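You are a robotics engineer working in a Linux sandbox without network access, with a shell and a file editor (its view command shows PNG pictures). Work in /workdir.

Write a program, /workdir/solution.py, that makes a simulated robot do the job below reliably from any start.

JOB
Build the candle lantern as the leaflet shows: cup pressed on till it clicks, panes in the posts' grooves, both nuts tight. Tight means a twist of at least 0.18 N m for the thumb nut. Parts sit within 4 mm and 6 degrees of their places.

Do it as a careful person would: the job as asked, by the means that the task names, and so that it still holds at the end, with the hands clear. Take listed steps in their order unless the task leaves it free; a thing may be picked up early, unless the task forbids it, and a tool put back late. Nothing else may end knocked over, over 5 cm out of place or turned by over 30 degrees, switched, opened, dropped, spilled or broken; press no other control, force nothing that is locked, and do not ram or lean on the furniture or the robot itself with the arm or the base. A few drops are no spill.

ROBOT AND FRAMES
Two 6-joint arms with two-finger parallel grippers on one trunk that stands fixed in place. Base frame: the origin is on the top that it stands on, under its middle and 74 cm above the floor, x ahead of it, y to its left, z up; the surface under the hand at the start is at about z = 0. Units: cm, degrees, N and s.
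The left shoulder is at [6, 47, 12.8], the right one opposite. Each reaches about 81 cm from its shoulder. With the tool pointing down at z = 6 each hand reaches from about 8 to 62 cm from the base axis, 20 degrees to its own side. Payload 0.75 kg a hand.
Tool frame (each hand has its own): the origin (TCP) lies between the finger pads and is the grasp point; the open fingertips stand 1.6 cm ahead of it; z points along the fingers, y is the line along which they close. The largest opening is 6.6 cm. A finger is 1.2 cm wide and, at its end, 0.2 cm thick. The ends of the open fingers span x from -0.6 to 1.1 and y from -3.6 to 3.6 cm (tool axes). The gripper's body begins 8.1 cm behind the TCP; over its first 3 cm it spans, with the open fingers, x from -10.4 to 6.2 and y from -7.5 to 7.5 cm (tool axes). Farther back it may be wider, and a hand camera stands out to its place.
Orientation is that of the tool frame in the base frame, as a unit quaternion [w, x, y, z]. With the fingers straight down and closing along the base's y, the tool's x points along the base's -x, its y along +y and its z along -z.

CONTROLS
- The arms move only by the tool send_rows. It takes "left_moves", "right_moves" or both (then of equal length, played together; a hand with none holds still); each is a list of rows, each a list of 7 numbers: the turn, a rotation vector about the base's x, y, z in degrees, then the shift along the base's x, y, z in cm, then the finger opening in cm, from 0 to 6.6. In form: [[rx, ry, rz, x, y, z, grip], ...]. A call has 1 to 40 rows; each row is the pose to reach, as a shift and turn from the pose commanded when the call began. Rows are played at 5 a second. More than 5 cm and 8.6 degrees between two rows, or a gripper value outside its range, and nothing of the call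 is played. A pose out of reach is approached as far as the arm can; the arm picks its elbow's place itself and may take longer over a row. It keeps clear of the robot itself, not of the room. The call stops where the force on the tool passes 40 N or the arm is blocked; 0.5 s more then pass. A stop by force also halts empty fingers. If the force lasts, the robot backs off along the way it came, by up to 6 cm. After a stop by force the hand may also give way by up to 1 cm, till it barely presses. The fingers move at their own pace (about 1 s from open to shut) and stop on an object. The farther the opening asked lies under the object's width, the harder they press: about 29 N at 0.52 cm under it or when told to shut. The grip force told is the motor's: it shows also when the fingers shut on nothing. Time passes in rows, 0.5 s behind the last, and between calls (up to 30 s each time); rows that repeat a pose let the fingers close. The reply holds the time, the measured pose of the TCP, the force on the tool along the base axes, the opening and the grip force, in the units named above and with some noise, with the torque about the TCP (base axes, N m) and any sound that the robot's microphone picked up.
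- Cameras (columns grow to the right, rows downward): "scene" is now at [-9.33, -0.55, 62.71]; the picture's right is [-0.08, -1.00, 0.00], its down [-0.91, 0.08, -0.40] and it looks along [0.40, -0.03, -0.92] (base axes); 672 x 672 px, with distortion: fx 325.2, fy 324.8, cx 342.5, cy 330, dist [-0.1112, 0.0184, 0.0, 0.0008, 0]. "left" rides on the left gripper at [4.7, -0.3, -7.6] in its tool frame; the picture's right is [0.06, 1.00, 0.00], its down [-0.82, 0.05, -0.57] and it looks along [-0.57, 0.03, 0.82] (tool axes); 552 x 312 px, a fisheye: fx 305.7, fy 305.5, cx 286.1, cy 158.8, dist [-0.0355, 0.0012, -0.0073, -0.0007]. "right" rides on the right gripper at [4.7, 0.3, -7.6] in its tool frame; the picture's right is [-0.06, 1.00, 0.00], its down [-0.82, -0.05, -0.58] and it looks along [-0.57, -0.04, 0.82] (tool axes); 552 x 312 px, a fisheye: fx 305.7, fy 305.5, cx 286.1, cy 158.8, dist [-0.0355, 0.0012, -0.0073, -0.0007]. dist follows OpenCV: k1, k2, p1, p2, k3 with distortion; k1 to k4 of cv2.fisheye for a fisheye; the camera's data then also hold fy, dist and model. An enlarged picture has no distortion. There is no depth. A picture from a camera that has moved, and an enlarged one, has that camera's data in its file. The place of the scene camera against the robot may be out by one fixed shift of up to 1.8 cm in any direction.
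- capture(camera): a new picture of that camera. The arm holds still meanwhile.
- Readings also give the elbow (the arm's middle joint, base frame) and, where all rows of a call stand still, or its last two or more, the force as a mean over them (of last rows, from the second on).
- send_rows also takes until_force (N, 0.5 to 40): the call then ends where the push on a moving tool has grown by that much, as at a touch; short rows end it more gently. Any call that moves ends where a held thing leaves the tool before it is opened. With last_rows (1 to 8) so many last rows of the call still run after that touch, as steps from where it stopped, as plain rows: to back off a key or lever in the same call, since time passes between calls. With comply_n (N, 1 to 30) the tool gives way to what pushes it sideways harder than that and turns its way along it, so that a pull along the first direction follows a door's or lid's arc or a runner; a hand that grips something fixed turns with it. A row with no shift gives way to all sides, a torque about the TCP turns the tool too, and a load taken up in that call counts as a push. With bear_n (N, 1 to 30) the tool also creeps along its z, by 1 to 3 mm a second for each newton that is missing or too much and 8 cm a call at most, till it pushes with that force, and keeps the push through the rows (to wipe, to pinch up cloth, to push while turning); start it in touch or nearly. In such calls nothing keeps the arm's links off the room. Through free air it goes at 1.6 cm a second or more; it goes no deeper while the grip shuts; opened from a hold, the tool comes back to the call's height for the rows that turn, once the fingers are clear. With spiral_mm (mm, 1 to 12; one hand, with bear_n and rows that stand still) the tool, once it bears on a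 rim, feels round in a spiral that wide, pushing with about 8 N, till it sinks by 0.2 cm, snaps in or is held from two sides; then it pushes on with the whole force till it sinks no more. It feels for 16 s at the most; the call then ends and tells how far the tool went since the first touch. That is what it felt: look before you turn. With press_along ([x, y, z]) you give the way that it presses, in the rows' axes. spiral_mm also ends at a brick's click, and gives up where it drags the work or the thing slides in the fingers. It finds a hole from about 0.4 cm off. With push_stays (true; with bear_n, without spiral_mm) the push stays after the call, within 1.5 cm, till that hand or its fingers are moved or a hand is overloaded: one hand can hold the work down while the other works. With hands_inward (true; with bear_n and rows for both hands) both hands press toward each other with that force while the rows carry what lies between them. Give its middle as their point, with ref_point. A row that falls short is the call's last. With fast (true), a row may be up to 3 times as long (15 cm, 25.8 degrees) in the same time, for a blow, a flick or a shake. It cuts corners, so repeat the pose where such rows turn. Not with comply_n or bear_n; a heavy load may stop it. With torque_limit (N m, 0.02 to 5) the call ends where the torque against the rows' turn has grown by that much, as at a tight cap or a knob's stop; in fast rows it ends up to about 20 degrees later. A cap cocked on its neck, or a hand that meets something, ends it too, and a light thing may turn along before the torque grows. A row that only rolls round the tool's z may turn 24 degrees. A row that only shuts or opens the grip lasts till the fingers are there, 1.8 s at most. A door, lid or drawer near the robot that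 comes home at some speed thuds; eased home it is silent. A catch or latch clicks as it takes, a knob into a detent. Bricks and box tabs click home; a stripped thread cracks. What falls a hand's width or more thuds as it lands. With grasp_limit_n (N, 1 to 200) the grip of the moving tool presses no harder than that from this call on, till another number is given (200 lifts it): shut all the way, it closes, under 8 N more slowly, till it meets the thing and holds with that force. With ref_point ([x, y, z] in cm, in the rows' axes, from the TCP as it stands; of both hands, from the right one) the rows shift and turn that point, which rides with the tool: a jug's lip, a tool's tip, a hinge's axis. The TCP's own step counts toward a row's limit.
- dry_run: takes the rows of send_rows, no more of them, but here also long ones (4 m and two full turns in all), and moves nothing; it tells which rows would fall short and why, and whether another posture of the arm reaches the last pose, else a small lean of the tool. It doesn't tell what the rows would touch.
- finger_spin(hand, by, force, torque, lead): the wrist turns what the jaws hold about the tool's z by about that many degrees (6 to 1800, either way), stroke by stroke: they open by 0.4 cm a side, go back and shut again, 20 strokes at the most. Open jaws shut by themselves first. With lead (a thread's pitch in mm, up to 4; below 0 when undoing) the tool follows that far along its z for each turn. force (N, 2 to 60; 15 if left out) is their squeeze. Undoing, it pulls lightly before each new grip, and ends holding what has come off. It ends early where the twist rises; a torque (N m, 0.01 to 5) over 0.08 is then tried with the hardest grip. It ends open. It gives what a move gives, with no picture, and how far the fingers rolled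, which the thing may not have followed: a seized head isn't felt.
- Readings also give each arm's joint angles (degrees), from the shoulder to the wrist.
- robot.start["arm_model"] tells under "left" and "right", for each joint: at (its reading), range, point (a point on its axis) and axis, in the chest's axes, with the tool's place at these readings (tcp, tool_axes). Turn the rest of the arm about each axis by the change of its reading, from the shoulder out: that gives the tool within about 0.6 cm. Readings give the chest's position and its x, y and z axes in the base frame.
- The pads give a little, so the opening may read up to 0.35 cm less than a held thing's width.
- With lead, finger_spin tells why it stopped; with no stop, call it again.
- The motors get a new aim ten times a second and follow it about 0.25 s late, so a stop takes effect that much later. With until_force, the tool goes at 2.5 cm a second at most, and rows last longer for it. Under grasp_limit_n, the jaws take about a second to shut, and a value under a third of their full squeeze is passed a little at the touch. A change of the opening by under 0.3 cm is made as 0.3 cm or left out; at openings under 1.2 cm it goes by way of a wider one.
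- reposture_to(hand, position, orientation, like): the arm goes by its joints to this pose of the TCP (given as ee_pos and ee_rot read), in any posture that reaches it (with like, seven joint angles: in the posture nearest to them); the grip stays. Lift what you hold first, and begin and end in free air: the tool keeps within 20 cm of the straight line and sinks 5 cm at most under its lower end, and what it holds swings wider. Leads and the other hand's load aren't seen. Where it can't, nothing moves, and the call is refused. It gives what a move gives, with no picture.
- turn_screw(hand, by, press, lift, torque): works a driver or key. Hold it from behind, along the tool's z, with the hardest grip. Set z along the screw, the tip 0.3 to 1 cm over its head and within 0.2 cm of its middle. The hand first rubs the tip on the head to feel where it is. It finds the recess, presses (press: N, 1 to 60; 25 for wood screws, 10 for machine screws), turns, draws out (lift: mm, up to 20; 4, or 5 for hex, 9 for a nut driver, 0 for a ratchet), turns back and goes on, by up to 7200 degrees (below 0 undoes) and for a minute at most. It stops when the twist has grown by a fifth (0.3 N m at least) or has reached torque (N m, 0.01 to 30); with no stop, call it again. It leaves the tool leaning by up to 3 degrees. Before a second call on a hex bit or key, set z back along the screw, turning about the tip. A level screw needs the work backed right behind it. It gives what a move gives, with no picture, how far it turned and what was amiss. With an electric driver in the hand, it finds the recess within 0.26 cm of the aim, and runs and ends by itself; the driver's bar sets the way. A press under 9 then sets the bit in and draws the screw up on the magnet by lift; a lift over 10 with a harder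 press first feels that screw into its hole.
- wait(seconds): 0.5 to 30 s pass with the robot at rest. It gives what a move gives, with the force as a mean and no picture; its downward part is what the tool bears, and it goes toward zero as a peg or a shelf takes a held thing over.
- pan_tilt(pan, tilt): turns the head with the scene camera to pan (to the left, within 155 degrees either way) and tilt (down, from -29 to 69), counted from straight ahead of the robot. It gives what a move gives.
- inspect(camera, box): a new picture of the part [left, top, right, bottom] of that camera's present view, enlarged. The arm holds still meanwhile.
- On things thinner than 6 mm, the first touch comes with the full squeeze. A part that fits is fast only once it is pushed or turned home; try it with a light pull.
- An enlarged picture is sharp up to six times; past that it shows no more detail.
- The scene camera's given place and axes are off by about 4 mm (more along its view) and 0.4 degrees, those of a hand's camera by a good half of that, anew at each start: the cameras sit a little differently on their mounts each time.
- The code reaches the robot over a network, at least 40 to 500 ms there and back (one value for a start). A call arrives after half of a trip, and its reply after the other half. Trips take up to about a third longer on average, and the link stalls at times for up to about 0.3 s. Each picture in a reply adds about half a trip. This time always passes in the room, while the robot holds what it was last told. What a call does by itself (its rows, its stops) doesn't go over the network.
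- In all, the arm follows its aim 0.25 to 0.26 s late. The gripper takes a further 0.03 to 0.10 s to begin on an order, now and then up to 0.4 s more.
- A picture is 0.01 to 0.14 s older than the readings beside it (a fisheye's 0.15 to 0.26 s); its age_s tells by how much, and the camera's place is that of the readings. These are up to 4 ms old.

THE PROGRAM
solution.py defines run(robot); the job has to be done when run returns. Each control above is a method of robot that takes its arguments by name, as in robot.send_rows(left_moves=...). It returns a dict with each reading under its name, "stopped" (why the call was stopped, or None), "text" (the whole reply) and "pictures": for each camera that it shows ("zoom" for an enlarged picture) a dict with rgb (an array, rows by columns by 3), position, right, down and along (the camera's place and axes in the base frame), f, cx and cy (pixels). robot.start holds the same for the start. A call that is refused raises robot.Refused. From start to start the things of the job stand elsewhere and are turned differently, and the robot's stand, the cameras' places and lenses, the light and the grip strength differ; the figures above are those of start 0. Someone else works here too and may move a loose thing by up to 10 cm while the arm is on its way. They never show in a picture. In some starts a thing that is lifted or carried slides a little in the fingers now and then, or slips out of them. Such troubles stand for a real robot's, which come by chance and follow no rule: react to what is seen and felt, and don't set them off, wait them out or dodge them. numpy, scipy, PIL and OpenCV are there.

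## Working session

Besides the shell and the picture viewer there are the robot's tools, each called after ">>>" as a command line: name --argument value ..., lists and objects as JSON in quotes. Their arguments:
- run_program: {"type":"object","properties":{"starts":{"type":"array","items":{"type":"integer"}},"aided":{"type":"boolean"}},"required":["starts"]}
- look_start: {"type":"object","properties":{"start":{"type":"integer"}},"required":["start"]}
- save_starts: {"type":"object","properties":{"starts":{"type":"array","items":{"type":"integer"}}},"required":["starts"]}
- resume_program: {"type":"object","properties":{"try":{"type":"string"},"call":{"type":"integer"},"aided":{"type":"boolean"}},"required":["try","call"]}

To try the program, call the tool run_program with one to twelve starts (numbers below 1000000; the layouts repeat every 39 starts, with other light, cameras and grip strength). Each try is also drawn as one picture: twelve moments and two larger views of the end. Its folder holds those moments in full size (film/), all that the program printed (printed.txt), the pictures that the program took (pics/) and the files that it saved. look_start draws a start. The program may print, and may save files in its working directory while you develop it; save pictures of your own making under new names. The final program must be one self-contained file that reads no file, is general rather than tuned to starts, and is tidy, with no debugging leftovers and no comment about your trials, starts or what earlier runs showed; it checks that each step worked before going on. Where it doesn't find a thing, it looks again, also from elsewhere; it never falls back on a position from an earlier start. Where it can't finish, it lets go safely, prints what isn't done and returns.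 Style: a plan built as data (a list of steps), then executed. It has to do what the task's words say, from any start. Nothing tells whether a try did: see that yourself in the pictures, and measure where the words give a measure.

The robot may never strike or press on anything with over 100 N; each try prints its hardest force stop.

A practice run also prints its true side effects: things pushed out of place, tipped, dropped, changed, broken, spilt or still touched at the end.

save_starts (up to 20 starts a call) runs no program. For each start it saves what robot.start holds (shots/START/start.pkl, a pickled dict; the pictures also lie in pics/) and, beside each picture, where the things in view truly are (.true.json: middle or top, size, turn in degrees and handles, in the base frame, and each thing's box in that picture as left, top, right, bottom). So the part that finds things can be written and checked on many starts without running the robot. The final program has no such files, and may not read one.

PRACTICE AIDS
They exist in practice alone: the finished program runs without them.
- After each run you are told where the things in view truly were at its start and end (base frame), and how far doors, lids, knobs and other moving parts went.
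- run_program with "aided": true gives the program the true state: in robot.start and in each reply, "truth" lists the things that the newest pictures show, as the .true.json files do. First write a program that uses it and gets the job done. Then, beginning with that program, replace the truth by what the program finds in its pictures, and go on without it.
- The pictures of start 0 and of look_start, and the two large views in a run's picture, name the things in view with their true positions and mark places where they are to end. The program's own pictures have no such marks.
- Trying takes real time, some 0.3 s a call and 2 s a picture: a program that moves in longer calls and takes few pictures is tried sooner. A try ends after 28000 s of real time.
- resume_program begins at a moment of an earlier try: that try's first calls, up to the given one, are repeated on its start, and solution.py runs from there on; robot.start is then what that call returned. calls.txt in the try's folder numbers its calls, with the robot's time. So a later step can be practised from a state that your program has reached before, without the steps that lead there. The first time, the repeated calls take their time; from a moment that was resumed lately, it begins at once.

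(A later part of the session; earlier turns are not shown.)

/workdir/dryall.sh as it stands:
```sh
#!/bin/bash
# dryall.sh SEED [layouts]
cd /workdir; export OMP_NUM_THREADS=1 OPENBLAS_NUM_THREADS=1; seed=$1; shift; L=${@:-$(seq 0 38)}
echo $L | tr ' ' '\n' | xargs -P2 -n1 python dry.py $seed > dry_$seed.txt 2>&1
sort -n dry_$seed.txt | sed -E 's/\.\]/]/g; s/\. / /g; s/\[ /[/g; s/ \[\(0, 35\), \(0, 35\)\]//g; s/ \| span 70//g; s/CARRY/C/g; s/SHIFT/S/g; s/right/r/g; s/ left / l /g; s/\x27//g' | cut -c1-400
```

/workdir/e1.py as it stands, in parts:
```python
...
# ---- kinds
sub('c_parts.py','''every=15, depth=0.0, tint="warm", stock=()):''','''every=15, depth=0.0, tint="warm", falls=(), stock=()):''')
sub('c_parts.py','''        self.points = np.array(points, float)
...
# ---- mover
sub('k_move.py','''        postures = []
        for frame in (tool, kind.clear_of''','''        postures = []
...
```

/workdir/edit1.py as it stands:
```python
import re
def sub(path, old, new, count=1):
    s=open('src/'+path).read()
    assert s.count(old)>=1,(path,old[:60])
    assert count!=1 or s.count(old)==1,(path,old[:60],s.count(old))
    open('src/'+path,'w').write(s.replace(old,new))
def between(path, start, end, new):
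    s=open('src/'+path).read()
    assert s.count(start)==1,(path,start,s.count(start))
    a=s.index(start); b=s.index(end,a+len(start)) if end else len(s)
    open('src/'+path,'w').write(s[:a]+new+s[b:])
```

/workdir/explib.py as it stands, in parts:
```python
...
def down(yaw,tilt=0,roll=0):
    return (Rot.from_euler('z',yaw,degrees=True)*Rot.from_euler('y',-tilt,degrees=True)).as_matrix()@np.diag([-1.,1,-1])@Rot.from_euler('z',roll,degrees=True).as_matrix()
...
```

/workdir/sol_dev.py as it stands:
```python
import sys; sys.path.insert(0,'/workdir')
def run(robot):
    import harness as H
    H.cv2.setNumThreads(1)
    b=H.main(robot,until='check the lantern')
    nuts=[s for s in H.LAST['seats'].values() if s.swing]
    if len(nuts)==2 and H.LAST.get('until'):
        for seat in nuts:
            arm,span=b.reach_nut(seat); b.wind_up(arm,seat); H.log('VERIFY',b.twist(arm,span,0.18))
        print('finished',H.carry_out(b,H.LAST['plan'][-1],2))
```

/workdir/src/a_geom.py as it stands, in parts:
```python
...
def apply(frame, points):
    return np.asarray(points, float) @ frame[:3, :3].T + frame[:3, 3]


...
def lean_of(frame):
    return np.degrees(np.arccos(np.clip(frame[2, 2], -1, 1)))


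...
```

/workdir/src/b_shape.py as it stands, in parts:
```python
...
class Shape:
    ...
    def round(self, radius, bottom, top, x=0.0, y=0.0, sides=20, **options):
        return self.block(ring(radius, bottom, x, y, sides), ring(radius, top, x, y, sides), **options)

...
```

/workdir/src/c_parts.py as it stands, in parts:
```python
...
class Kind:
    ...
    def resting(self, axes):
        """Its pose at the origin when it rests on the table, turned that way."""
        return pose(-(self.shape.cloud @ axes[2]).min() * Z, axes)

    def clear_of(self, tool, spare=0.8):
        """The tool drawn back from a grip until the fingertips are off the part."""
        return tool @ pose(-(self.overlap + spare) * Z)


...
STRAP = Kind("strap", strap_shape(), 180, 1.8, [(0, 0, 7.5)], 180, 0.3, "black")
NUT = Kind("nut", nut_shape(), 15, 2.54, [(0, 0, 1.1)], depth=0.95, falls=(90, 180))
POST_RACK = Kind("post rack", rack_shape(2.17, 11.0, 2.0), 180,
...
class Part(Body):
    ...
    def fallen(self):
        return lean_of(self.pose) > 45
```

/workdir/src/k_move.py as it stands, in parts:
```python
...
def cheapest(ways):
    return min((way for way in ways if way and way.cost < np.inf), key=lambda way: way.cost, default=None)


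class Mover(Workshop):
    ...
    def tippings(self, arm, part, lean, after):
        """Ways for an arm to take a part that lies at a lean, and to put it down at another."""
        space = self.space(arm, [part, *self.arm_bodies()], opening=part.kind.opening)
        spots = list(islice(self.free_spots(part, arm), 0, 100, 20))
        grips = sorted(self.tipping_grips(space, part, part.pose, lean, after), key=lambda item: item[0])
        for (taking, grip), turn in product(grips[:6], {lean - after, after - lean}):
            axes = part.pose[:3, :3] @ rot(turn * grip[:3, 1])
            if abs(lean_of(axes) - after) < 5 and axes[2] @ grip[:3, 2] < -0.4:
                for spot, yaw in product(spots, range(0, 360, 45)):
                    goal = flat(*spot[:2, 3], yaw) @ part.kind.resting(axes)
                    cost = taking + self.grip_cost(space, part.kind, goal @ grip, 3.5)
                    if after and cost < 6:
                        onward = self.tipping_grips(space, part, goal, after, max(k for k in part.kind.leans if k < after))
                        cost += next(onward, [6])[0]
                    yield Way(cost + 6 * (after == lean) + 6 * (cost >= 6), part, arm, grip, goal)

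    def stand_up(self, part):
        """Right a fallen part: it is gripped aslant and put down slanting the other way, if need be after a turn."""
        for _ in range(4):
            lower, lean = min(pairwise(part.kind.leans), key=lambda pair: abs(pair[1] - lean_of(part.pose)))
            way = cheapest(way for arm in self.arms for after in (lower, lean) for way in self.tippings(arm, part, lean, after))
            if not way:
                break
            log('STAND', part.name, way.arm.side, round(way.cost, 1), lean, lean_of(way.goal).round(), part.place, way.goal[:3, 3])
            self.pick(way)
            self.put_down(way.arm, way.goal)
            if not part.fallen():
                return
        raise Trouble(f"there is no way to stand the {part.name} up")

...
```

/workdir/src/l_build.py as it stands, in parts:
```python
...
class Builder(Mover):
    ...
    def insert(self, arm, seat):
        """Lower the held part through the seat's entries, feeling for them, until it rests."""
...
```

```bash
cd /workdir; python - <<'E'
from edit1 import *
sub('c_parts.py','falls=(90, 180))','falls=(41, 90, 180))')
sub('c_parts.py','return lean_of(self.pose) > 45','return lean_of(self.pose) > 30')
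sub('k_move.py','''            lower, lean = min(pairwise(part.kind.leans), key=lambda pair: abs(pair[1] - lean_of(part.pose)))
            way = cheapest(way for arm in self.arms for after in (lower, lean) for way in self.tippings(arm, part, lean, after))
''','''            lean = min(part.kind.leans, key=lambda lean: abs(lean - lean_of(part.pose)))
            way = cheapest(way for arm in self.arms for after in (part.kind.next_lean(lean), lean)
                           for way in self.tippings(arm, part, lean, after))
''')
sub('k_move.py','max(k for k in part.kind.leans if k < after))','part.kind.next_lean(after))')
sub('c_parts.py','''    def clear_of(self''','''    def next_lean(self, lean):
        """The lean that a fallen part is turned to: upright, or on its side if it is upside down."""
        return self.leans[-2] if lean == 180 else 0

    def clear_of(self''')
E
python - <<'E'
import sys; sys.path.insert(0,'/workdir')
from dev import *
for lean in (35,38,41,44):
    T=NUT.resting(rot(lean*Y)); p=apply(T,NUT.shape.cloud); print(lean,T[:3,3],sorted(p[:,2].round(2))[:6], apply(T,(0,0,0.8)))
E
sed -n 1,200p src/e_kin.py; (time ./dryall.sh 0 1 6 8 9 10 11 14 15 16 17 19 21) 2>&1 | tail -20
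```

```text
35 [0.   0.   0.43] [np.float64(0.0), np.float64(0.0), np.float64(0.06), np.float64(0.06), np.float64(0.06), np.float64(0.06)] [0.46 0.   1.09]
38 [0.   0.   0.46] [np.float64(0.0), np.float64(0.0), np.float64(0.06), np.float64(0.06), np.float64(0.06), np.float64(0.06)] [0.49 0.   1.09]
41 [0.   0.   0.49] [np.float64(0.0), np.float64(0.0), np.float64(0.03), np.float64(0.03), np.float64(0.07), np.float64(0.07)] [0.52 0.   1.1 ]
44 [0.   0.   0.53] [np.float64(0.0), np.float64(0.0), np.float64(0.01), np.float64(0.01), np.float64(0.04), np.float64(0.04)] [0.56 0.   1.1 ]


# ---------------------------------------------------------------- an arm's geometry

def quaternion_pose(place, quaternion):
    return pose(place, Rotation.from_quat(np.roll(quaternion, -1)).as_matrix())


class Linkage:
    """Waist, shoulder, elbow, forearm roll, wrist and tool roll, with the errors of their readings."""

    STRETCH = 59.0  # farthest that the wrist is taken from the shoulder
    STIFFNESS = np.array([0.75, 4.6, 4.0, 0.17, 0.65, 0.17])  # N m for each degree that an aim leads its joint
    DRIFT = np.r_[[0.06] * 3, [0.15] * 3]  # what the model of the errors leaves unexplained

    def __init__(self, start, side):
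        model, used = start["arm_model"][side], [0, 1, 3, 4, 5, 6]
        points = np.array(model["point"]) + start["chest position"]
        mirror = np.sign(model["axis"][0][2])
        self.signs = np.array([mirror, 1, 1, mirror, 1, mirror])
        self.used = used
        self.limits = np.array(model["range"])[used]
        self.shoulder = points[1]
        upper = points[3] - points[1]
        self.lengths = length(np.array([upper, points[5] - points[3], model["tcp"] - np.array(model["point"][5])]))
        outward = np.cross(model["axis"][1], Z)
        self.bend = np.degrees(np.arctan2(upper @ outward, upper[2])) - model["at"][1]
        # errors: six joint zeros, four sags, the shoulder's pose, the tool's pose, the drift
        self.errors = np.zeros(28)
        self.doubt = np.diag(np.r_[1.0, 1.0, 1.0, 2.5, 2.5, 3.5, [0.6] * 4, 1.0, 1.0, 0.2, [0.5] * 3,
                                   [0.06] * 3, [0.4] * 3, self.DRIFT]**2)
        self.last_look, self.middle = None, (None, None)

    def chain(self, joints):
        """The tool's pose, and a point on each joint's axis and that axis."""
        waist = rot(joints[0] * Z)
        elbow = self.shoulder + waist @ rot((joints[1] + self.bend) * Y)[:, 2] * self.lengths[0]
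        forearm = waist @ rot((joints[1] + joints[2]) * Y)
        wrist = elbow + forearm[:, 2] * self.lengths[1]
        rolled = forearm @ rot(joints[3] * Z)
        tool = rolled @ rot(joints[4] * Y) @ rot(joints[5] * Z)
        points = np.array([self.shoulder, self.shoulder, elbow, wrist, wrist, wrist])
        axes = np.array([Z, waist[:, 1], waist[:, 1], forearm[:, 2], rolled[:, 1], tool[:, 2]])
        return pose(wrist + tool[:, 2] * self.lengths[2], tool), points, axes

    def told(self, joints):
        """The pose that the robot reports at these joint angles."""
        return self.chain(joints)[0]

    def limb_poses(self, joints):
        """Poses of the upper arm and the forearm, with z along them."""
        _, points, axes = self.chain(joints)
        ways = unit(np.diff(points[1:4], axis=0))
        return [pose(point, np.c_[np.cross(axes[1], way), axes[1], way]) for point, way in zip(points[1:3], ways)]

    def rows_for(self, start, end, stride):
        """How many rows the way between two postures takes."""
        steps = [self.jacobian(joints) @ (end - start) for joints in (start, (start + end) / 2, end)]
        return int(max(max(length(step[:3]), length(step[3:]) / 2) for step in steps) / stride) + 1

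    def jacobian(self, joints):
        tool, points, axes = self.chain(joints)
        return np.vstack([np.radians(np.cross(axes, tool[:3, 3] - points)).T, axes.T])

    def real(self, joints, errors=None):
        """Where the tool really is at these joint angles."""
        errors = self.errors if errors is None else errors
        load = np.degrees(self.jacobian(joints)[2]) / 50
        tool = self.told(joints + errors[:6] + load * np.r_[0, errors[6:10], 0])
        stand = pose(self.shoulder)
        return moved(moved(stand, errors[10:16]) @ inv(stand) @ tool @ moved(np.eye(4), errors[16:22]), errors[22:])

    def sensitivity(self, joints):
        now = self.real(joints)
        return np.array([offset(self.real(joints, self.errors + 0.01 * step), now) for step in np.eye(28)]).T * 100

    def expect(self, joints):
        """Get ready for a look from these joint angles; gives the covariance of the tool's pose."""
        travel = 99.0 if self.last_look is None else length(joints - self.last_look)
        keep = np.r_[np.ones(22), np.full(6, 0.9 * np.exp(-travel / 15))]
        self.errors *= keep
        self.doubt = self.doubt * np.outer(keep, keep) + np.diag(np.r_[np.zeros(22), self.DRIFT**2] * (1 - keep**2))
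        self.last_look = joints
        rows = self.sensitivity(joints)
        return rows @ self.doubt @ rows.T

    def learn(self, joints, seen, doubt):
        """Take in the tool's pose, and its covariance, as a look has corrected them."""
        rows = self.sensitivity(joints)
        before = rows @ self.doubt @ rows.T
        gain = self.doubt @ rows.T @ np.linalg.inv(before)
        self.doubt = self.doubt - gain @ (before - doubt) @ gain.T
        for _ in range(2):
            self.errors = self.errors + gain @ offset(seen, self.real(joints))

    def joints_told(self, goal, stretch=None):
        """Joint angles at which the robot reports this pose, or None where it is out of reach."""
        wrist = goal[:3, 3] - goal[:3, 2] * self.lengths[2] - self.shoulder
        span, (upper, fore, _) = length(wrist), self.lengths
        if not 8 < span < (stretch or upper + fore):
            return None
        waist = np.degrees(np.arctan2(wrist[1], wrist[0]))
        slope = np.degrees(np.arctan2(length(wrist[:2]), wrist[2]))
        first = slope - np.degrees(np.arccos((upper**2 + span**2 - fore**2) / (2 * upper * span))) - self.bend
        second = slope + np.degrees(np.arccos((fore**2 + span**2 - upper**2) / (2 * fore * span)))
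        rest = (rot(waist * Z) @ rot(second * Y)).T @ goal[:3, :3]
        wrist_angles = np.degrees([np.arctan2(rest[1, 2], rest[0, 2]), np.arccos(np.clip(rest[2, 2], -1, 1)),
                                   np.arctan2(rest[2, 1], -rest[2, 0])])
        return np.r_[waist, first, second - first, wrist_angles]

    def allowed(self, joints, spare=4.0):
        return (joints is not None and np.all(joints > self.limits[:, 0] + spare)
                and np.all(joints < self.limits[:, 1] - spare) and abs(joints[3]) < 110 and joints[4] > 12)

    def solve(self, goal, stretch=STRETCH):
        """Joint angles that really put the tool at goal, or None."""
        joints = self.joints_told(goal)
        for _ in range(3):
            if joints is None:
                return None
            told = goal @ inv(self.real(joints)) @ self.told(joints)
            joints = self.joints_told(told)
        if joints is None or self.joints_told(told, stretch) is None:
            return None
        return joints if self.allowed(joints) else None

    def stretch(self, points):
        """How far the wrist is from the shoulder when the fingers point straight down at points near the middle."""
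        key = self.errors.tobytes()
        if key != self.middle[0]:
            joints = np.array([-75 * np.sign(self.shoulder[1]), 45, 30, 0, 105, 0])
            real = self.real(joints)
            self.middle = key, self.chain(joints)[1][3] - real[:3, 3] + (real[:3, 2] + Z) * self.lengths[2]
        return length(points + self.middle[1] - self.shoulder)

    def sharpen(self, joints, reported):
        """Joint angles near the given ones that agree with a reported pose."""
        scale = np.r_[[1 / 0.007] * 3, [1 / 0.04] * 3]
        rows = np.vstack([self.jacobian(joints) * scale[:, None], np.eye(6) / 0.1])
        gaps = np.r_[offset(reported, self.told(joints)) * scale, np.zeros(6)]
        return joints + np.linalg.lstsq(rows, gaps, rcond=None)[0]

    def read(self, reply, side):
        joints = np.array(reply[side + "_joint angles"])[self.used] * self.signs
        return self.sharpen(joints, quaternion_pose(reply[side + "_ee_pos"], reply[side + "_ee_rot"]))
1 ok 15s llllllrrrrlrrrr max (4.5, cup) | C 1.7 [16 -6] 45.0 -39 1.5 [hood] | S hood r 0.8 [16 -1] [24 -24]
6 ok 15s rrllllrrrrlrrrr max (3.5, pane) | C 1.7 [16 -6] 45.0 -69 1.5 [hood] | S hood r 0.8 [9 -9] [50 -30]
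8 ok 17s rrllllrrrrlrrrr max (3.5, pane) | C 0.7 [23.5 4 ] 30.0 -52 1.5 [] | C 1.7 [16 -6] 45.0 15 1.5 [strap] | S strap r 0.9 [24 -20] [24 -28]
9 ok 18s llllllrrrrlrrrr max (3.8, pane) | C 1.7 [16 -6] 45.0 -40 1.5 [strap] | S strap r 1.1 [7 -13] [24 -28] | S nut l 3.5 [50 -1] [36 -2]
10 ok 12s lrllllrrrrlrrrr max (3.5, pane) | C 0.7 [16 -6] 45.0 28 1.5 []
11 ok 18s lrllllrrrrlrrrr max (3.5, pane) | C 1.3 [19 4] 90.0 24 1.5 [hood] | S hood r 1.0 [19 -1] [32 -26] | C 0.7 [16 -6] 45.0 -45 1.5 []
14 ok 16s llllllrrrrlrrrr max (4.6, candle) | C 0.4 [29.5 8 ] 30.0 -37 1.5 [] | C 0.7 [16 -6] 45.0 15 1.5 [] | S nut r 3.2 [63 -18] [40 -8]
15 ok 18s lrllllrrrrlrrrr max (3.4, pane) | C 2.3 [19 3] 15.0 -85 1.5 [strap, nut] | S strap r 0.8 [18 2] [34 -40] | S nut r 1.8 [30 -8] [30 -16] | C 1.7 [19 -7] 30.0 15 1.5 [nut] | S nut r 2.1 [30 -16] [28 -20]
16 ok 16s lrllllrrrrlrrrr max (3.4, pane) | C 1.3 [20.5 4 ] 15.0 17 1.5 [hood] | S hood r 0.9 [26 -8] [32 -18] | C 1.0 [19 -6] 30.0 15 1.5 []
17 ok 18s lrllllrrrrlrrrr max (3.5, pane) | C 1.3 [17.5 5 ] 15.0 -88 1.5 [nut] | S nut r 0.9 [24 -3] [18 -24] | C 1.6 [16 -6] 45.0 30 6.0 []
19 ok 16s llllllrrrrlrrrr max (3.4, pane) | C 0.3 [26.5 8 ] 150.0 2 1.5 [] | C 1.7 [19 -7] 30.0 60 1.5 [(0, 35), (-25, 52)] [nut] | S nut r 1.5 [25 -21] [20 -24]
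21 ok 18s lrllllrrrrlrrrr max (3.5, pane) | C 0.3 [29.5 10 ] 75.0 -2 1.5 [] | C 1.7 [16 -6] 45.0 -30 1.5 [hood] | S hood r 0.8 [17 -10] [24 -24]

real	1m47.514s
user	3m21.739s
sys	0m0.417s
```

```bash
cd /workdir; cp sol_dev.py solution.py; rm -rf src_bak3; cp -r src src_bak3
```

```text
(no output)
```

>>> run_program --starts '[118,123,125,126,127,128,131,132,133,134,136,138]' --aided true

```text
start 118: the program ran to its end; ended at 1592 s after 961 calls; force stops 0; side effects: none; picture: runs/039_start118/film.png
truly, at the start (base frame, cm): lantern base middle [33.3, 12.0, 9.5], turned -96.0 degrees; beeswax candle middle [19.1, 32.9, 3.5], turned 107.0 degrees; corner post middle [47.5, 45.4, 8.5], turned -90.0 degrees; glass pane middle [45.5, -9.4, 7.0], turned 0.0 degrees; corner post middle [47.5, 39.8, 8.5], turned 0.0 degrees; glass pane middle [45.5, -14.4, 7.0], turned 0.0 degrees; corner post middle [47.5, 34.2, 8.5], turned -90.0 degrees; glass pane middle [45.5, -19.6, 7.0], turned 0.0 degrees; corner post middle [47.5, 28.6, 8.5], turned 180.0 degrees; glass pane middle [45.5, -24.4, 7.0], turned 0.0 degrees; top frame middle [32.1, 40.2, 0.8], turned 88.0 degrees; copper hood middle [15.7, -1.1, 2.8], turned -1.0 degrees; strap handle middle [28.6, -32.2, 3.8], turned -136.0 degrees; candle cup middle [36.1, -6.9, 1.7], turned 132.0 degrees; thumb nut middle [53.5, -31.9, 0.8], turned 101.0 degrees; thumb nut middle [47.7, -37.5, 0.8], turned -11.0 degrees
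truly, at the end (base frame, cm): lantern base middle [18.6, -7.7, 9.5], turned -153.0 degrees; beeswax candle middle [18.5, -7.7, 7.1], turned 44.0 degrees; corner post middle [20.6, -1.2, 8.7], turned -153.0 degrees; glass pane middle [14.4, -9.8, 8.7], turned 117.0 degrees; corner post middle [16.5, -14.1, 8.7], turned 26.0 degrees; glass pane middle [20.8, -11.9, 8.7], turned 28.0 degrees; corner post middle [12.1, -5.6, 8.7], turned -63.0 degrees; glass pane middle [16.3, -3.3, 8.7], turned 28.0 degrees; corner post middle [25.0, -9.8, 8.7], turned 118.0 degrees; glass pane middle [22.8, -5.4, 8.7], turned 117.0 degrees; top frame middle [18.5, -7.7, 16.0], turned 27.0 degrees; copper hood middle [18.6, -7.6, 18.8], turned 27.0 degrees; strap handle middle [18.7, -7.6, 20.6], turned -154.0 degrees; candle cup middle [18.6, -7.7, 3.9], turned 71.0 degrees; thumb nut middle [11.0, -11.6, 17.9], turned -116.0 degrees; thumb nut middle [26.1, -3.8, 17.9], turned 74.0 degrees
put post 2 in: a move was cut short
set nut 1 on its rod: a move was cut short
finished True

start 123: the program ran to its end; ended at 853 s after 540 calls; force stops 0; side effects: none; picture: runs/039_start123/film.png
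truly, at the start (base frame, cm): lantern base middle [27.8, -1.3, 9.5], turned -66.0 degrees; beeswax candle middle [-0.2, -20.8, 3.5], turned -116.0 degrees; corner post middle [37.5, 35.4, 8.5], turned -90.0 degrees; glass pane middle [35.5, -19.4, 7.0], turned 0.0 degrees; corner post middle [37.5, 29.8, 8.5], turned 0.0 degrees; glass pane middle [35.5, -24.4, 7.0], turned 0.0 degrees; corner post middle [37.5, 24.2, 8.5], turned -90.0 degrees; glass pane middle [35.5, -29.6, 7.0], turned 0.0 degrees; corner post middle [37.5, 18.6, 8.5], turned 180.0 degrees; glass pane middle [35.5, -34.4, 7.0], turned 0.0 degrees; top frame middle [12.9, 28.6, 0.8], turned -163.0 degrees; copper hood middle [9.3, -9.0, 2.8], turned 21.0 degrees; strap handle middle [27.0, -42.6, 3.8], turned 156.0 degrees; candle cup middle [10.5, 9.7, 1.7], turned -143.0 degrees; thumb nut middle [6.3, -27.2, 0.8], turned 90.0 degrees; thumb nut middle [21.7, -28.0, 0.8], turned 59.0 degrees
truly, at the end (base frame, cm): lantern base middle [16.3, -6.0, 9.5], turned -136.0 degrees; beeswax candle middle [16.3, -5.9, 7.1], turned 139.0 degrees; corner post middle [9.5, -5.9, 8.7], turned -48.0 degrees; glass pane middle [19.8, -9.4, 8.7], turned 44.0 degrees; corner post middle [16.2, -12.7, 8.7], turned 44.0 degrees; glass pane middle [13.0, -2.5, 8.7], turned 44.0 degrees; corner post middle [23.1, -6.1, 8.7], turned 134.0 degrees; glass pane middle [19.8, -2.7, 8.7], turned 134.0 degrees; corner post middle [16.4, 0.8, 8.7], turned -136.0 degrees; glass pane middle [20.9, -16.5, 1.3], turned 131.0 degrees; top frame middle [12.9, 28.6, 0.8], turned -163.0 degrees; copper hood middle [50.2, -29.9, 2.8], turned -70.0 degrees; strap handle middle [27.0, -42.6, 3.8], turned 156.0 degrees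; candle cup middle [16.3, -6.0, 3.9], turned 127.0 degrees; thumb nut middle [6.3, -27.2, 0.8], turned 90.0 degrees; thumb nut middle [21.7, -28.0, 0.8], turned 59.0 degrees
slide pane 1 in: a move was cut short
slide pane 4 in: the pane is not where it was
slide pane 4 in: the pane is not where it was
slide pane 4 in: the pane is not where it was
slide pane 4 in: the pane is not where it was
slide pane 4 in: the pane is not where it was
slide pane 4 in: the pane is not where it was
slide pane 4 in: the pane is not where it was
not done: slide pane 4 in

start 125: the program ran to its end; ended at 1748 s after 919 calls; force stops 0; side effects: none; picture: runs/039_start125/film.png
truly, at the start (base frame, cm): lantern base middle [41.4, 2.2, 9.5], turned -98.0 degrees; beeswax candle middle [30.4, -26.3, 3.5], turned 69.0 degrees; corner post middle [42.5, 35.4, 8.5], turned -90.0 degrees; glass pane middle [40.5, -19.4, 7.0], turned 0.0 degrees; corner post middle [42.5, 29.8, 8.5], turned 0.0 degrees; glass pane middle [40.5, -24.4, 7.0], turned 0.0 degrees; corner post middle [42.5, 24.2, 8.5], turned -90.0 degrees; glass pane middle [40.5, -29.6, 7.0], turned 0.0 degrees; corner post middle [42.5, 18.6, 8.5], turned 180.0 degrees; glass pane middle [40.5, -34.4, 7.0], turned 0.0 degrees; top frame middle [13.2, 23.2, 0.8], turned 71.0 degrees; copper hood middle [6.1, -22.1, 2.8], turned 36.0 degrees; strap handle middle [23.8, -19.6, 3.8], turned -93.0 degrees; candle cup middle [24.4, -0.4, 1.7], turned -106.0 degrees; thumb nut middle [31.3, -15.7, 0.8], turned -24.0 degrees; thumb nut middle [48.0, -22.0, 0.8], turned -43.0 degrees
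truly, at the end (base frame, cm): lantern base middle [17.2, -3.5, 9.5], turned -137.0 degrees; beeswax candle middle [17.2, -3.5, 7.1], turned 7.0 degrees; corner post middle [23.9, -3.8, 8.7], turned 132.0 degrees; glass pane middle [13.6, -6.6, 8.7], turned 133.0 degrees; corner post middle [16.8, -10.3, 8.7], turned 41.0 degrees; glass pane middle [20.4, -7.0, 8.7], turned 43.0 degrees; corner post middle [10.4, -3.2, 8.7], turned -47.0 degrees; glass pane middle [13.9, 0.1, 8.7], turned 43.0 degrees; corner post middle [17.4, 3.3, 8.7], turned -138.0 degrees; glass pane middle [20.7, -0.1, 8.7], turned 133.0 degrees; top frame middle [17.1, -3.5, 16.0], turned 42.0 degrees; copper hood middle [17.0, -3.5, 18.8], turned -48.0 degrees; strap handle middle [17.2, -3.7, 20.6], turned -138.0 degrees; candle cup middle [17.2, -3.5, 3.9], turned -123.0 degrees; thumb nut middle [23.4, 2.2, 17.9], turned 108.0 degrees; thumb nut middle [10.9, -9.3, 17.9], turned -130.0 degrees
finished True

start 126: the program ran to its end; ended at 1621 s after 953 calls; force stops 0; side effects: none; picture: runs/039_start126/film.png
truly, at the start (base frame, cm): lantern base middle [37.6, 9.2, 9.5], turned -95.0 degrees; beeswax candle middle [23.2, 15.1, 3.5], turned -57.0 degrees; corner post middle [47.5, 45.4, 8.5], turned -90.0 degrees; glass pane middle [45.5, -9.4, 7.0], turned 0.0 degrees; corner post middle [47.5, 39.8, 8.5], turned 0.0 degrees; glass pane middle [45.5, -14.4, 7.0], turned 0.0 degrees; corner post middle [47.5, 34.2, 8.5], turned -90.0 degrees; glass pane middle [45.5, -19.6, 7.0], turned 0.0 degrees; corner post middle [47.5, 28.6, 8.5], turned 180.0 degrees; glass pane middle [45.5, -24.4, 7.0], turned 0.0 degrees; top frame middle [22.6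, 29.6, 0.8], turned 175.0 degrees; copper hood middle [30.7, -15.8, 2.8], turned 91.0 degrees; strap handle middle [7.3, -13.2, 3.8], turned -6.0 degrees; candle cup middle [12.8, 10.2, 1.7], turned -124.0 degrees; thumb nut middle [50.4, -1.3, 0.8], turned 175.0 degrees; thumb nut middle [21.8, -20.2, 0.8], turned 23.0 degrees
truly, at the end (base frame, cm): lantern base middle [15.6, -6.8, 9.5], turned -135.0 degrees; beeswax candle middle [15.6, -6.8, 7.1], turned -87.0 degrees; corner post middle [15.6, -13.6, 8.7], turned 42.0 degrees; glass pane middle [12.3, -10.1, 8.7], turned 135.0 degrees; corner post middle [15.6, 0.0, 8.7], turned -135.0 degrees; glass pane middle [19.0, -10.3, 8.7], turned 45.0 degrees; corner post middle [8.8, -6.7, 8.7], turned -45.0 degrees; glass pane middle [12.2, -3.3, 8.7], turned 45.0 degrees; corner post middle [22.4, -6.8, 8.7], turned 135.0 degrees; glass pane middle [19.0, -3.5, 8.7], turned 135.0 degrees; top frame middle [15.5, -6.8, 16.0], turned 45.0 degrees; copper hood middle [15.6, -6.8, 18.8], turned 135.0 degrees; strap handle middle [15.5, -6.8, 20.6], turned -135.0 degrees; candle cup middle [15.6, -6.8, 3.9], turned -138.0 degrees; thumb nut middle [9.6, -12.8, 17.9], turned -167.0 degrees; thumb nut middle [21.7, -0.8, 17.9], turned -41.0 degrees
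finished True

start 127: the program ran to its end; ended at 874 s after 432 calls; force stops 0; side effects: none; picture: runs/039_start127/film.png
truly, at the start (base frame, cm): lantern base middle [26.9, 5.8, 9.5], turned -163.0 degrees; beeswax candle middle [19.5, -25.1, 3.5], turned 160.0 degrees; corner post middle [47.5, 35.4, 8.5], turned -90.0 degrees; glass pane middle [45.5, -19.4, 7.0], turned 0.0 degrees; corner post middle [47.5, 29.8, 8.5], turned 0.0 degrees; glass pane middle [45.5, -24.4, 7.0], turned 0.0 degrees; corner post middle [47.5, 24.2, 8.5], turned -90.0 degrees; glass pane middle [45.5, -29.6, 7.0], turned 0.0 degrees; corner post middle [47.5, 18.6, 8.5], turned 180.0 degrees; glass pane middle [45.5, -34.4, 7.0], turned 0.0 degrees; top frame middle [25.1, 36.8, 0.8], turned 55.0 degrees; copper hood middle [31.4, -23.6, 2.8], turned -161.0 degrees; strap handle middle [55.8, -25.5, 3.8], turned -90.0 degrees; candle cup middle [48.4, 2.8, 1.7], turned -167.0 degrees; thumb nut middle [22.8, -30.6, 0.8], turned 29.0 degrees; thumb nut middle [41.5, -12.6, 0.8], turned 129.0 degrees
truly, at the end (base frame, cm): lantern base middle [26.9, 5.8, 9.5], turned -163.0 degrees; beeswax candle middle [26.9, 5.9, 7.1], turned 164.0 degrees; corner post middle [32.9, 2.7, 8.7], turned 108.0 degrees; glass pane middle [45.5, -19.4, 7.0], turned 0.0 degrees; corner post middle [50.7, 29.9, 8.7], turned 0.0 degrees; glass pane middle [45.5, -24.4, 7.0], turned 0.0 degrees; corner post middle [30.0, 11.9, 8.7], turned -161.0 degrees; glass pane middle [45.5, -29.6, 7.0], turned 0.0 degrees; corner post middle [23.7, -0.2, 8.7], turned 17.0 degrees; glass pane middle [45.5, -34.4, 7.0], turned 0.0 degrees; top frame middle [25.1, 36.8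, 0.8], turned 55.0 degrees; copper hood middle [31.4, -23.6, 2.8], turned -161.0 degrees; strap handle middle [55.8, -25.5, 3.8], turned -90.0 degrees; candle cup middle [26.9, 5.8, 3.9], turned -134.0 degrees; thumb nut middle [22.8, -30.6, 0.8], turned 29.0 degrees; thumb nut middle [41.5, -12.6, 0.8], turned 129.0 degrees
put post 2 in: a move was cut short
put post 4 in: no post is to be seen
put post 4 in: no post is to be seen
put post 4 in: no post is to be seen
put post 4 in: no post is to be seen
put post 4 in: no post is to be seen
put post 4 in: no post is to be seen
put post 4 in: no post is to be seen
not done: put post 4 in

start 128: the program ran to its end; ended at 1622 s after 917 calls; force stops 0; side effects: none; picture: runs/039_start128/film.png
truly, at the start (base frame, cm): lantern base middle [46.0, -2.7, 9.5], turned -114.0 degrees; beeswax candle middle [22.6, -26.3, 3.5], turned 9.0 degrees; corner post middle [47.5, 35.4, 8.5], turned -90.0 degrees; glass pane middle [45.5, -19.4, 7.0], turned 0.0 degrees; corner post middle [47.5, 29.8, 8.5], turned 0.0 degrees; glass pane middle [45.5, -24.4, 7.0], turned 0.0 degrees; corner post middle [47.5, 24.2, 8.5], turned -90.0 degrees; glass pane middle [45.5, -29.6, 7.0], turned 0.0 degrees; corner post middle [47.5, 18.6, 8.5], turned 180.0 degrees; glass pane middle [45.5, -34.4, 7.0], turned 0.0 degrees; top frame middle [25.9, 28.9, 0.8], turned -74.0 degrees; copper hood middle [18.7, -1.3, 2.8], turned 105.0 degrees; strap handle middle [46.3, -45.3, 3.8], turned 167.0 degrees; candle cup middle [41.0, 16.8, 1.7], turned -16.0 degrees; thumb nut middle [30.1, -15.5, 0.8], turned -128.0 degrees; thumb nut middle [57.2, -21.2, 0.8], turned 1.0 degrees
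truly, at the end (base frame, cm): lantern base middle [16.2, -5.8, 9.5], turned -134.0 degrees; beeswax candle middle [16.3, -5.8, 7.1], turned -21.0 degrees; corner post middle [16.1, 1.0, 8.7], turned -134.0 degrees; glass pane middle [12.9, -9.3, 8.7], turned 135.0 degrees; corner post middle [16.3, -12.6, 8.7], turned 46.0 degrees; glass pane middle [19.6, -9.1, 8.7], turned 45.0 degrees; corner post middle [9.4, -5.9, 8.7], turned -45.0 degrees; glass pane middle [12.8, -2.5, 8.7], turned 46.0 degrees; corner post middle [23.0, -5.7, 8.7], turned 135.0 degrees; glass pane middle [19.7, -2.4, 8.7], turned 135.0 degrees; top frame middle [16.3, -5.8, 16.0], turned -134.0 degrees; copper hood middle [16.2, -5.8, 18.8], turned 136.0 degrees; strap handle middle [16.2, -5.9, 20.6], turned -135.0 degrees; candle cup middle [16.2, -5.8, 3.9], turned -1.0 degrees; thumb nut middle [10.2, -11.9, 17.9], turned 61.0 degrees; thumb nut middle [22.1, 0.3, 17.9], turned 107.0 degrees
finished True

start 131: the program ran to its end; ended at 2055 s after 979 calls; force stops 0; side effects: none; picture: runs/039_start131/film.png
truly, at the start (base frame, cm): lantern base middle [46.4, 2.4, 9.5], turned 67.0 degrees; beeswax candle middle [17.0, -12.5, 3.5], turned 42.0 degrees; corner post middle [47.5, 35.4, 8.5], turned -90.0 degrees; glass pane middle [45.5, -19.4, 7.0], turned 0.0 degrees; corner post middle [47.5, 29.8, 8.5], turned 0.0 degrees; glass pane middle [45.5, -24.4, 7.0], turned 0.0 degrees; corner post middle [47.5, 24.2, 8.5], turned -90.0 degrees; glass pane middle [45.5, -29.6, 7.0], turned 0.0 degrees; corner post middle [47.5, 18.6, 8.5], turned 180.0 degrees; glass pane middle [45.5, -34.4, 7.0], turned 0.0 degrees; top frame middle [24.2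, 30.1, 0.8], turned -44.0 degrees; copper hood middle [25.4, -28.8, 2.8], turned 88.0 degrees; strap handle middle [36.3, -45.9, 3.8], turned 179.0 degrees; candle cup middle [17.3, 10.2, 1.7], turned -54.0 degrees; thumb nut middle [31.7, -38.1, 0.8], turned 70.0 degrees; thumb nut middle [62.8, -18.4, 0.8], turned 119.0 degrees
truly, at the end (base frame, cm): lantern base middle [15.8, -6.5, 9.5], turned 46.0 degrees; beeswax candle middle [15.8, -6.5, 7.1], turned 59.0 degrees; corner post middle [22.6, -6.4, 8.7], turned 134.0 degrees; glass pane middle [12.5, -10.0, 8.7], turned 136.0 degrees; corner post middle [15.9, -13.3, 8.7], turned 46.0 degrees; glass pane middle [19.2, -9.8, 8.7], turned 46.0 degrees; corner post middle [9.0, -6.6, 8.7], turned -44.0 degrees; glass pane middle [12.4, -3.1, 8.7], turned 46.0 degrees; corner post middle [15.8, 0.3, 8.7], turned -134.0 degrees; glass pane middle [19.3, -3.1, 8.7], turned 136.0 degrees; top frame middle [15.9, -6.6, 16.0], turned -134.0 degrees; copper hood middle [15.9, -6.7, 18.8], turned 136.0 degrees; strap handle middle [15.8, -6.6, 20.6], turned -134.0 degrees; candle cup middle [15.8, -6.5, 3.9], turned -82.0 degrees; thumb nut middle [21.8, -0.4, 17.9], turned 51.0 degrees; thumb nut middle [9.9, -12.6, 17.9], turned 33.0 degrees
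press the cup on: the cup is not where it was
press the cup on: a move was cut short
press the cup on: a move was cut short
set nut 2 on its rod: the nut or the lantern is not where it should be
set nut 2 on its rod: the nut is not where it was
set nut 2 on its rod: the nut is not where it was
set nut 2 on its rod: the nut is not where it was
finished True

start 132: the program ran to its end; ended at 1811 s after 996 calls; force stops 0; side effects: none; picture: runs/039_start132/film.png
truly, at the start (base frame, cm): lantern base middle [43.1, 9.0, 9.5], turned 100.0 degrees; beeswax candle middle [9.5, -16.7, 3.5], turned -107.0 degrees; corner post middle [42.5, 40.4, 8.5], turned -90.0 degrees; glass pane middle [40.5, -14.4, 7.0], turned 0.0 degrees; corner post middle [42.5, 34.8, 8.5], turned 0.0 degrees; glass pane middle [40.5, -19.4, 7.0], turned 0.0 degrees; corner post middle [42.5, 29.2, 8.5], turned -90.0 degrees; glass pane middle [40.5, -24.6, 7.0], turned 0.0 degrees; corner post middle [42.5, 23.6, 8.5], turned 180.0 degrees; glass pane middle [40.5, -29.4, 7.0], turned 0.0 degrees; top frame middle [19.0, 22.0, 0.8], turned 4.0 degrees; copper hood middle [22.6, -33.7, 2.8], turned -89.0 degrees; strap handle middle [17.7, 1.7, 3.8], turned -116.0 degrees; candle cup middle [34.1, 44.4, 1.7], turned -50.0 degrees; thumb nut middle [50.3, -17.1, 0.8], turned 63.0 degrees; thumb nut middle [30.0, -8.1, 0.8], turned -29.0 degrees
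truly, at the end (base frame, cm): lantern base middle [15.7, -6.4, 9.5], turned 46.0 degrees; beeswax candle middle [15.8, -6.4, 7.1], turned 164.0 degrees; corner post middle [15.6, 0.3, 8.7], turned -135.0 degrees; glass pane middle [12.4, -10.0, 8.7], turned 136.0 degrees; corner post middle [15.8, -13.2, 8.7], turned 46.0 degrees; glass pane middle [19.2, -9.7, 8.7], turned 46.0 degrees; corner post middle [8.9, -6.5, 8.7], turned -44.0 degrees; glass pane middle [12.2, -3.1, 8.7], turned 46.0 degrees; corner post middle [22.5, -6.3, 8.7], turned 135.0 degrees; glass pane middle [19.1, -3.0, 8.7], turned 136.0 degrees; top frame middle [15.8, -6.4, 16.0], turned -134.0 degrees; copper hood middle [15.8, -6.5, 18.8], turned -44.0 degrees; strap handle middle [15.7, -6.5, 20.6], turned -134.0 degrees; candle cup middle [15.7, -6.4, 3.9], turned -169.0 degrees; thumb nut middle [21.7, -0.3, 17.9], turned 171.0 degrees; thumb nut middle [9.8, -12.5, 17.9], turned 129.0 degrees
slide pane 3 in: the pane does not sit right
set nut 1 on its rod: the nut is not where it was
finished True

start 133: the program ran to its end; ended at 1732 s after 960 calls; force stops 0; side effects: none; picture: runs/039_start133/film.png
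truly, at the start (base frame, cm): lantern base middle [45.1, 4.7, 9.5], turned -2.0 degrees; beeswax candle middle [17.8, -18.8, 3.5], turned -112.0 degrees; corner post middle [47.5, 35.4, 8.5], turned -90.0 degrees; glass pane middle [45.5, -19.4, 7.0], turned 0.0 degrees; corner post middle [47.5, 29.8, 8.5], turned 0.0 degrees; glass pane middle [45.5, -24.4, 7.0], turned 0.0 degrees; corner post middle [47.5, 24.2, 8.5], turned -90.0 degrees; glass pane middle [45.5, -29.6, 7.0], turned 0.0 degrees; corner post middle [47.5, 18.6, 8.5], turned 180.0 degrees; glass pane middle [45.5, -34.4, 7.0], turned 0.0 degrees; top frame middle [19.4, 28.3, 0.8], turned -76.0 degrees; copper hood middle [26.1, -7.5, 2.8], turned -4.0 degrees; strap handle middle [28.3, -47.3, 3.8], turned -81.0 degrees; candle cup middle [15.5, 6.5, 1.7], turned 75.0 degrees; thumb nut middle [62.5, -29.2, 0.8], turned -74.0 degrees; thumb nut middle [47.8, -11.2, 0.8], turned 163.0 degrees
truly, at the end (base frame, cm): lantern base middle [15.6, -7.3, 9.5], turned -14.0 degrees; beeswax candle middle [15.7, -7.3, 7.1], turned -142.0 degrees; corner post middle [19.1, -13.1, 8.7], turned 76.0 degrees; glass pane middle [14.4, -12.0, 8.7], turned -14.0 degrees; corner post middle [9.8, -10.7, 8.7], turned -15.0 degrees; glass pane middle [10.9, -6.0, 8.7], turned 76.0 degrees; corner post middle [12.1, -1.4, 8.7], turned -104.0 degrees; glass pane middle [20.3, -8.4, 8.7], turned 75.0 degrees; corner post middle [21.5, -3.8, 8.7], turned 166.0 degrees; top frame middle [15.6, -7.3, 16.0], turned -14.0 degrees; copper hood middle [15.7, -7.2, 18.8], turned 166.0 degrees; strap handle middle [15.6, -7.2, 20.6], turned -14.0 degrees; candle cup middle [15.6, -7.3, 3.9], turned 91.0 degrees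; thumb nut middle [7.4, -5.2, 17.9], turned 9.0 degrees; thumb nut middle [23.8, -9.3, 17.9], turned 54.0 degrees
slide pane 1 in: the pane does not sit right
finished True

start 134: the program ran to its end; ended at 1748 s after 1048 calls; force stops 0; side effects: none; picture: runs/039_start134/film.png
truly, at the start (base frame, cm): lantern base middle [40.8, 2.9, 9.5], turned -77.0 degrees; beeswax candle middle [25.6, -25.7, 3.5], turned -102.0 degrees; corner post middle [47.5, 35.4, 8.5], turned -90.0 degrees; glass pane middle [45.5, -19.4, 7.0], turned 0.0 degrees; corner post middle [47.5, 29.8, 8.5], turned 0.0 degrees; glass pane middle [45.5, -24.4, 7.0], turned 0.0 degrees; corner post middle [47.5, 24.2, 8.5], turned -90.0 degrees; glass pane middle [45.5, -29.6, 7.0], turned 0.0 degrees; corner post middle [47.5, 18.6, 8.5], turned 180.0 degrees; glass pane middle [45.5, -34.4, 7.0], turned 0.0 degrees; top frame middle [24.3, 28.4, 0.8], turned 110.0 degrees; copper hood middle [28.2, -17.5, 2.8], turned 76.0 degrees; strap handle middle [33.3, -49.1, 3.8], turned 5.0 degrees; candle cup middle [24.9, 11.0, 1.7], turned -98.0 degrees; thumb nut middle [34.9, -33.1, 0.8], turned -15.0 degrees; thumb nut middle [24.1, -3.4, 0.8], turned -64.0 degrees
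truly, at the end (base frame, cm): lantern base middle [14.7, -6.8, 9.5], turned -136.0 degrees; beeswax candle middle [14.7, -6.7, 7.1], turned -57.0 degrees; corner post middle [21.5, -6.8, 8.7], turned 135.0 degrees; glass pane middle [11.3, -10.1, 8.7], turned 134.0 degrees; corner post middle [14.6, -13.5, 8.7], turned 43.0 degrees; glass pane middle [18.2, -10.2, 8.7], turned 44.0 degrees; corner post middle [8.0, -6.7, 8.7], turned -46.0 degrees; glass pane middle [11.4, -3.3, 8.7], turned 44.0 degrees; corner post middle [14.8, 0.0, 8.7], turned -136.0 degrees; glass pane middle [18.2, -3.4, 8.7], turned 134.0 degrees; top frame middle [14.8, -6.7, 16.0], turned 44.0 degrees; copper hood middle [14.8, -6.7, 18.8], turned 134.0 degrees; strap handle middle [14.6, -6.8, 20.6], turned 45.0 degrees; candle cup middle [14.7, -6.8, 3.9], turned -133.0 degrees; thumb nut middle [20.8, -0.8, 17.9], turned -71.0 degrees; thumb nut middle [8.6, -12.7, 17.9], turned -55.0 degrees
press the cup on: the cup is not where it was
put the top frame on: the frame or the lantern is not where it should be
put the top frame on: the frame does not go in
finished True

start 136: the program ran to its end; ended at 1652 s after 984 calls; force stops 0; side effects: none; picture: runs/039_start136/film.png
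truly, at the start (base frame, cm): lantern base middle [31.8, 0.8, 9.5], turned -32.0 degrees; beeswax candle middle [9.5, -8.8, 3.5], turned -150.0 degrees; corner post middle [37.5, 35.4, 8.5], turned -90.0 degrees; glass pane middle [35.5, -19.4, 7.0], turned 0.0 degrees; corner post middle [37.5, 29.8, 8.5], turned 0.0 degrees; glass pane middle [35.5, -24.4, 7.0], turned 0.0 degrees; corner post middle [37.5, 24.2, 8.5], turned -90.0 degrees; glass pane middle [35.5, -29.6, 7.0], turned 0.0 degrees; corner post middle [37.5, 18.6, 8.5], turned 180.0 degrees; glass pane middle [35.5, -34.4, 7.0], turned 0.0 degrees; top frame middle [16.4, 29.7, 0.8], turned 17.0 degrees; copper hood middle [0.0, -31.3, 2.8], turned 12.0 degrees; strap handle middle [24.6, -38.9, 3.8], turned -92.0 degrees; candle cup middle [13.6, 1.3, 1.7], turned -180.0 degrees; thumb nut middle [44.5, -31.0, 0.8], turned 140.0 degrees; thumb nut middle [24.9, -20.7, 0.8], turned 99.0 degrees
truly, at the end (base frame, cm): lantern base middle [18.9, -7.7, 9.5], turned 31.0 degrees; beeswax candle middle [19.0, -7.7, 7.1], turned -75.0 degrees; corner post middle [25.5, -9.4, 8.7], turned 121.0 degrees; glass pane middle [14.9, -10.1, 8.7], turned 121.0 degrees; corner post middle [17.2, -14.3, 8.7], turned 31.0 degrees; glass pane middle [21.4, -11.7, 8.7], turned 31.0 degrees; corner post middle [12.4, -6.0, 8.7], turned -59.0 degrees; glass pane middle [16.6, -3.6, 8.7], turned 31.0 degrees; corner post middle [20.6, -1.1, 8.7], turned -149.0 degrees; glass pane middle [23.1, -5.2, 8.7], turned 121.0 degrees; top frame middle [19.0, -7.7, 16.0], turned -149.0 degrees; copper hood middle [19.1, -7.7, 18.8], turned -60.0 degrees; strap handle middle [18.8, -7.7, 20.6], turned -149.0 degrees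; candle cup middle [18.9, -7.7, 3.9], turned -104.0 degrees; thumb nut middle [11.6, -12.0, 17.9], turned 13.0 degrees; thumb nut middle [26.2, -3.4, 17.9], turned 166.0 degrees
finished True

start 138: the program ran to its end; ended at 1233 s after 808 calls; force stops 0; side effects: none; picture: runs/039_start138/film.png
truly, at the start (base frame, cm): lantern base middle [35.0, 4.4, 9.5], turned -103.0 degrees; beeswax candle middle [33.5, -23.2, 3.5], turned 113.0 degrees; corner post middle [42.5, 40.4, 8.5], turned -90.0 degrees; glass pane middle [40.5, -14.4, 7.0], turned 0.0 degrees; corner post middle [42.5, 34.8, 8.5], turned 0.0 degrees; glass pane middle [40.5, -19.4, 7.0], turned 0.0 degrees; corner post middle [42.5, 29.2, 8.5], turned -90.0 degrees; glass pane middle [40.5, -24.6, 7.0], turned 0.0 degrees; corner post middle [42.5, 23.6, 8.5], turned 180.0 degrees; glass pane middle [40.5, -29.4, 7.0], turned 0.0 degrees; top frame middle [10.4, 24.4, 0.8], turned 3.0 degrees; copper hood middle [17.4, -10.5, 2.8], turned -7.0 degrees; strap handle middle [50.1, -15.1, 3.8], turned 91.0 degrees; candle cup middle [16.9, 3.4, 1.7], turned 54.0 degrees; thumb nut middle [7.8, -27.3, 0.8], turned 8.0 degrees; thumb nut middle [3.3, -22.0, 0.8], turned 50.0 degrees
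truly, at the end (base frame, cm): lantern base middle [16.5, -5.4, 9.5], turned -138.0 degrees; beeswax candle middle [16.5, -5.4, 7.1], turned 124.0 degrees; corner post middle [23.3, -5.8, 8.7], turned 132.0 degrees; glass pane middle [12.8, -8.5, 8.7], turned 132.0 degrees; corner post middle [16.0, -12.2, 8.7], turned 42.0 degrees; glass pane middle [19.7, -8.9, 8.7], turned 42.0 degrees; corner post middle [9.7, -5.0, 8.7], turned -48.0 degrees; glass pane middle [13.3, -1.8, 8.7], turned 42.0 degrees; corner post middle [16.9, 1.4, 8.7], turned -139.0 degrees; glass pane middle [20.1, -2.1, 8.7], turned 132.0 degrees; top frame middle [10.3, 24.3, 0.8], turned 3.0 degrees; copper hood middle [24.0, -24.2, 2.8], turned -6.0 degrees; strap handle middle [50.1, -15.1, 3.8], turned 91.0 degrees; candle cup middle [16.5, -5.4, 3.9], turned 36.0 degrees; thumb nut middle [7.8, -27.3, 0.8], turned 8.0 degrees; thumb nut middle [3.3, -22.0, 0.8], turned 50.0 degrees
slide pane 1 in: the pane does not sit right
put the top frame on: the frame or the lantern is not where it should be
put the top frame on: the frame or the lantern is not where it should be
put the top frame on: the frame or the lantern is not where it should be
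put the top frame on: the frame is not where it was
put the top frame on: the frame is not where it was
put the top frame on: the frame is not where it was
put the top frame on: the frame is not where it was
not done: put the top frame on
```

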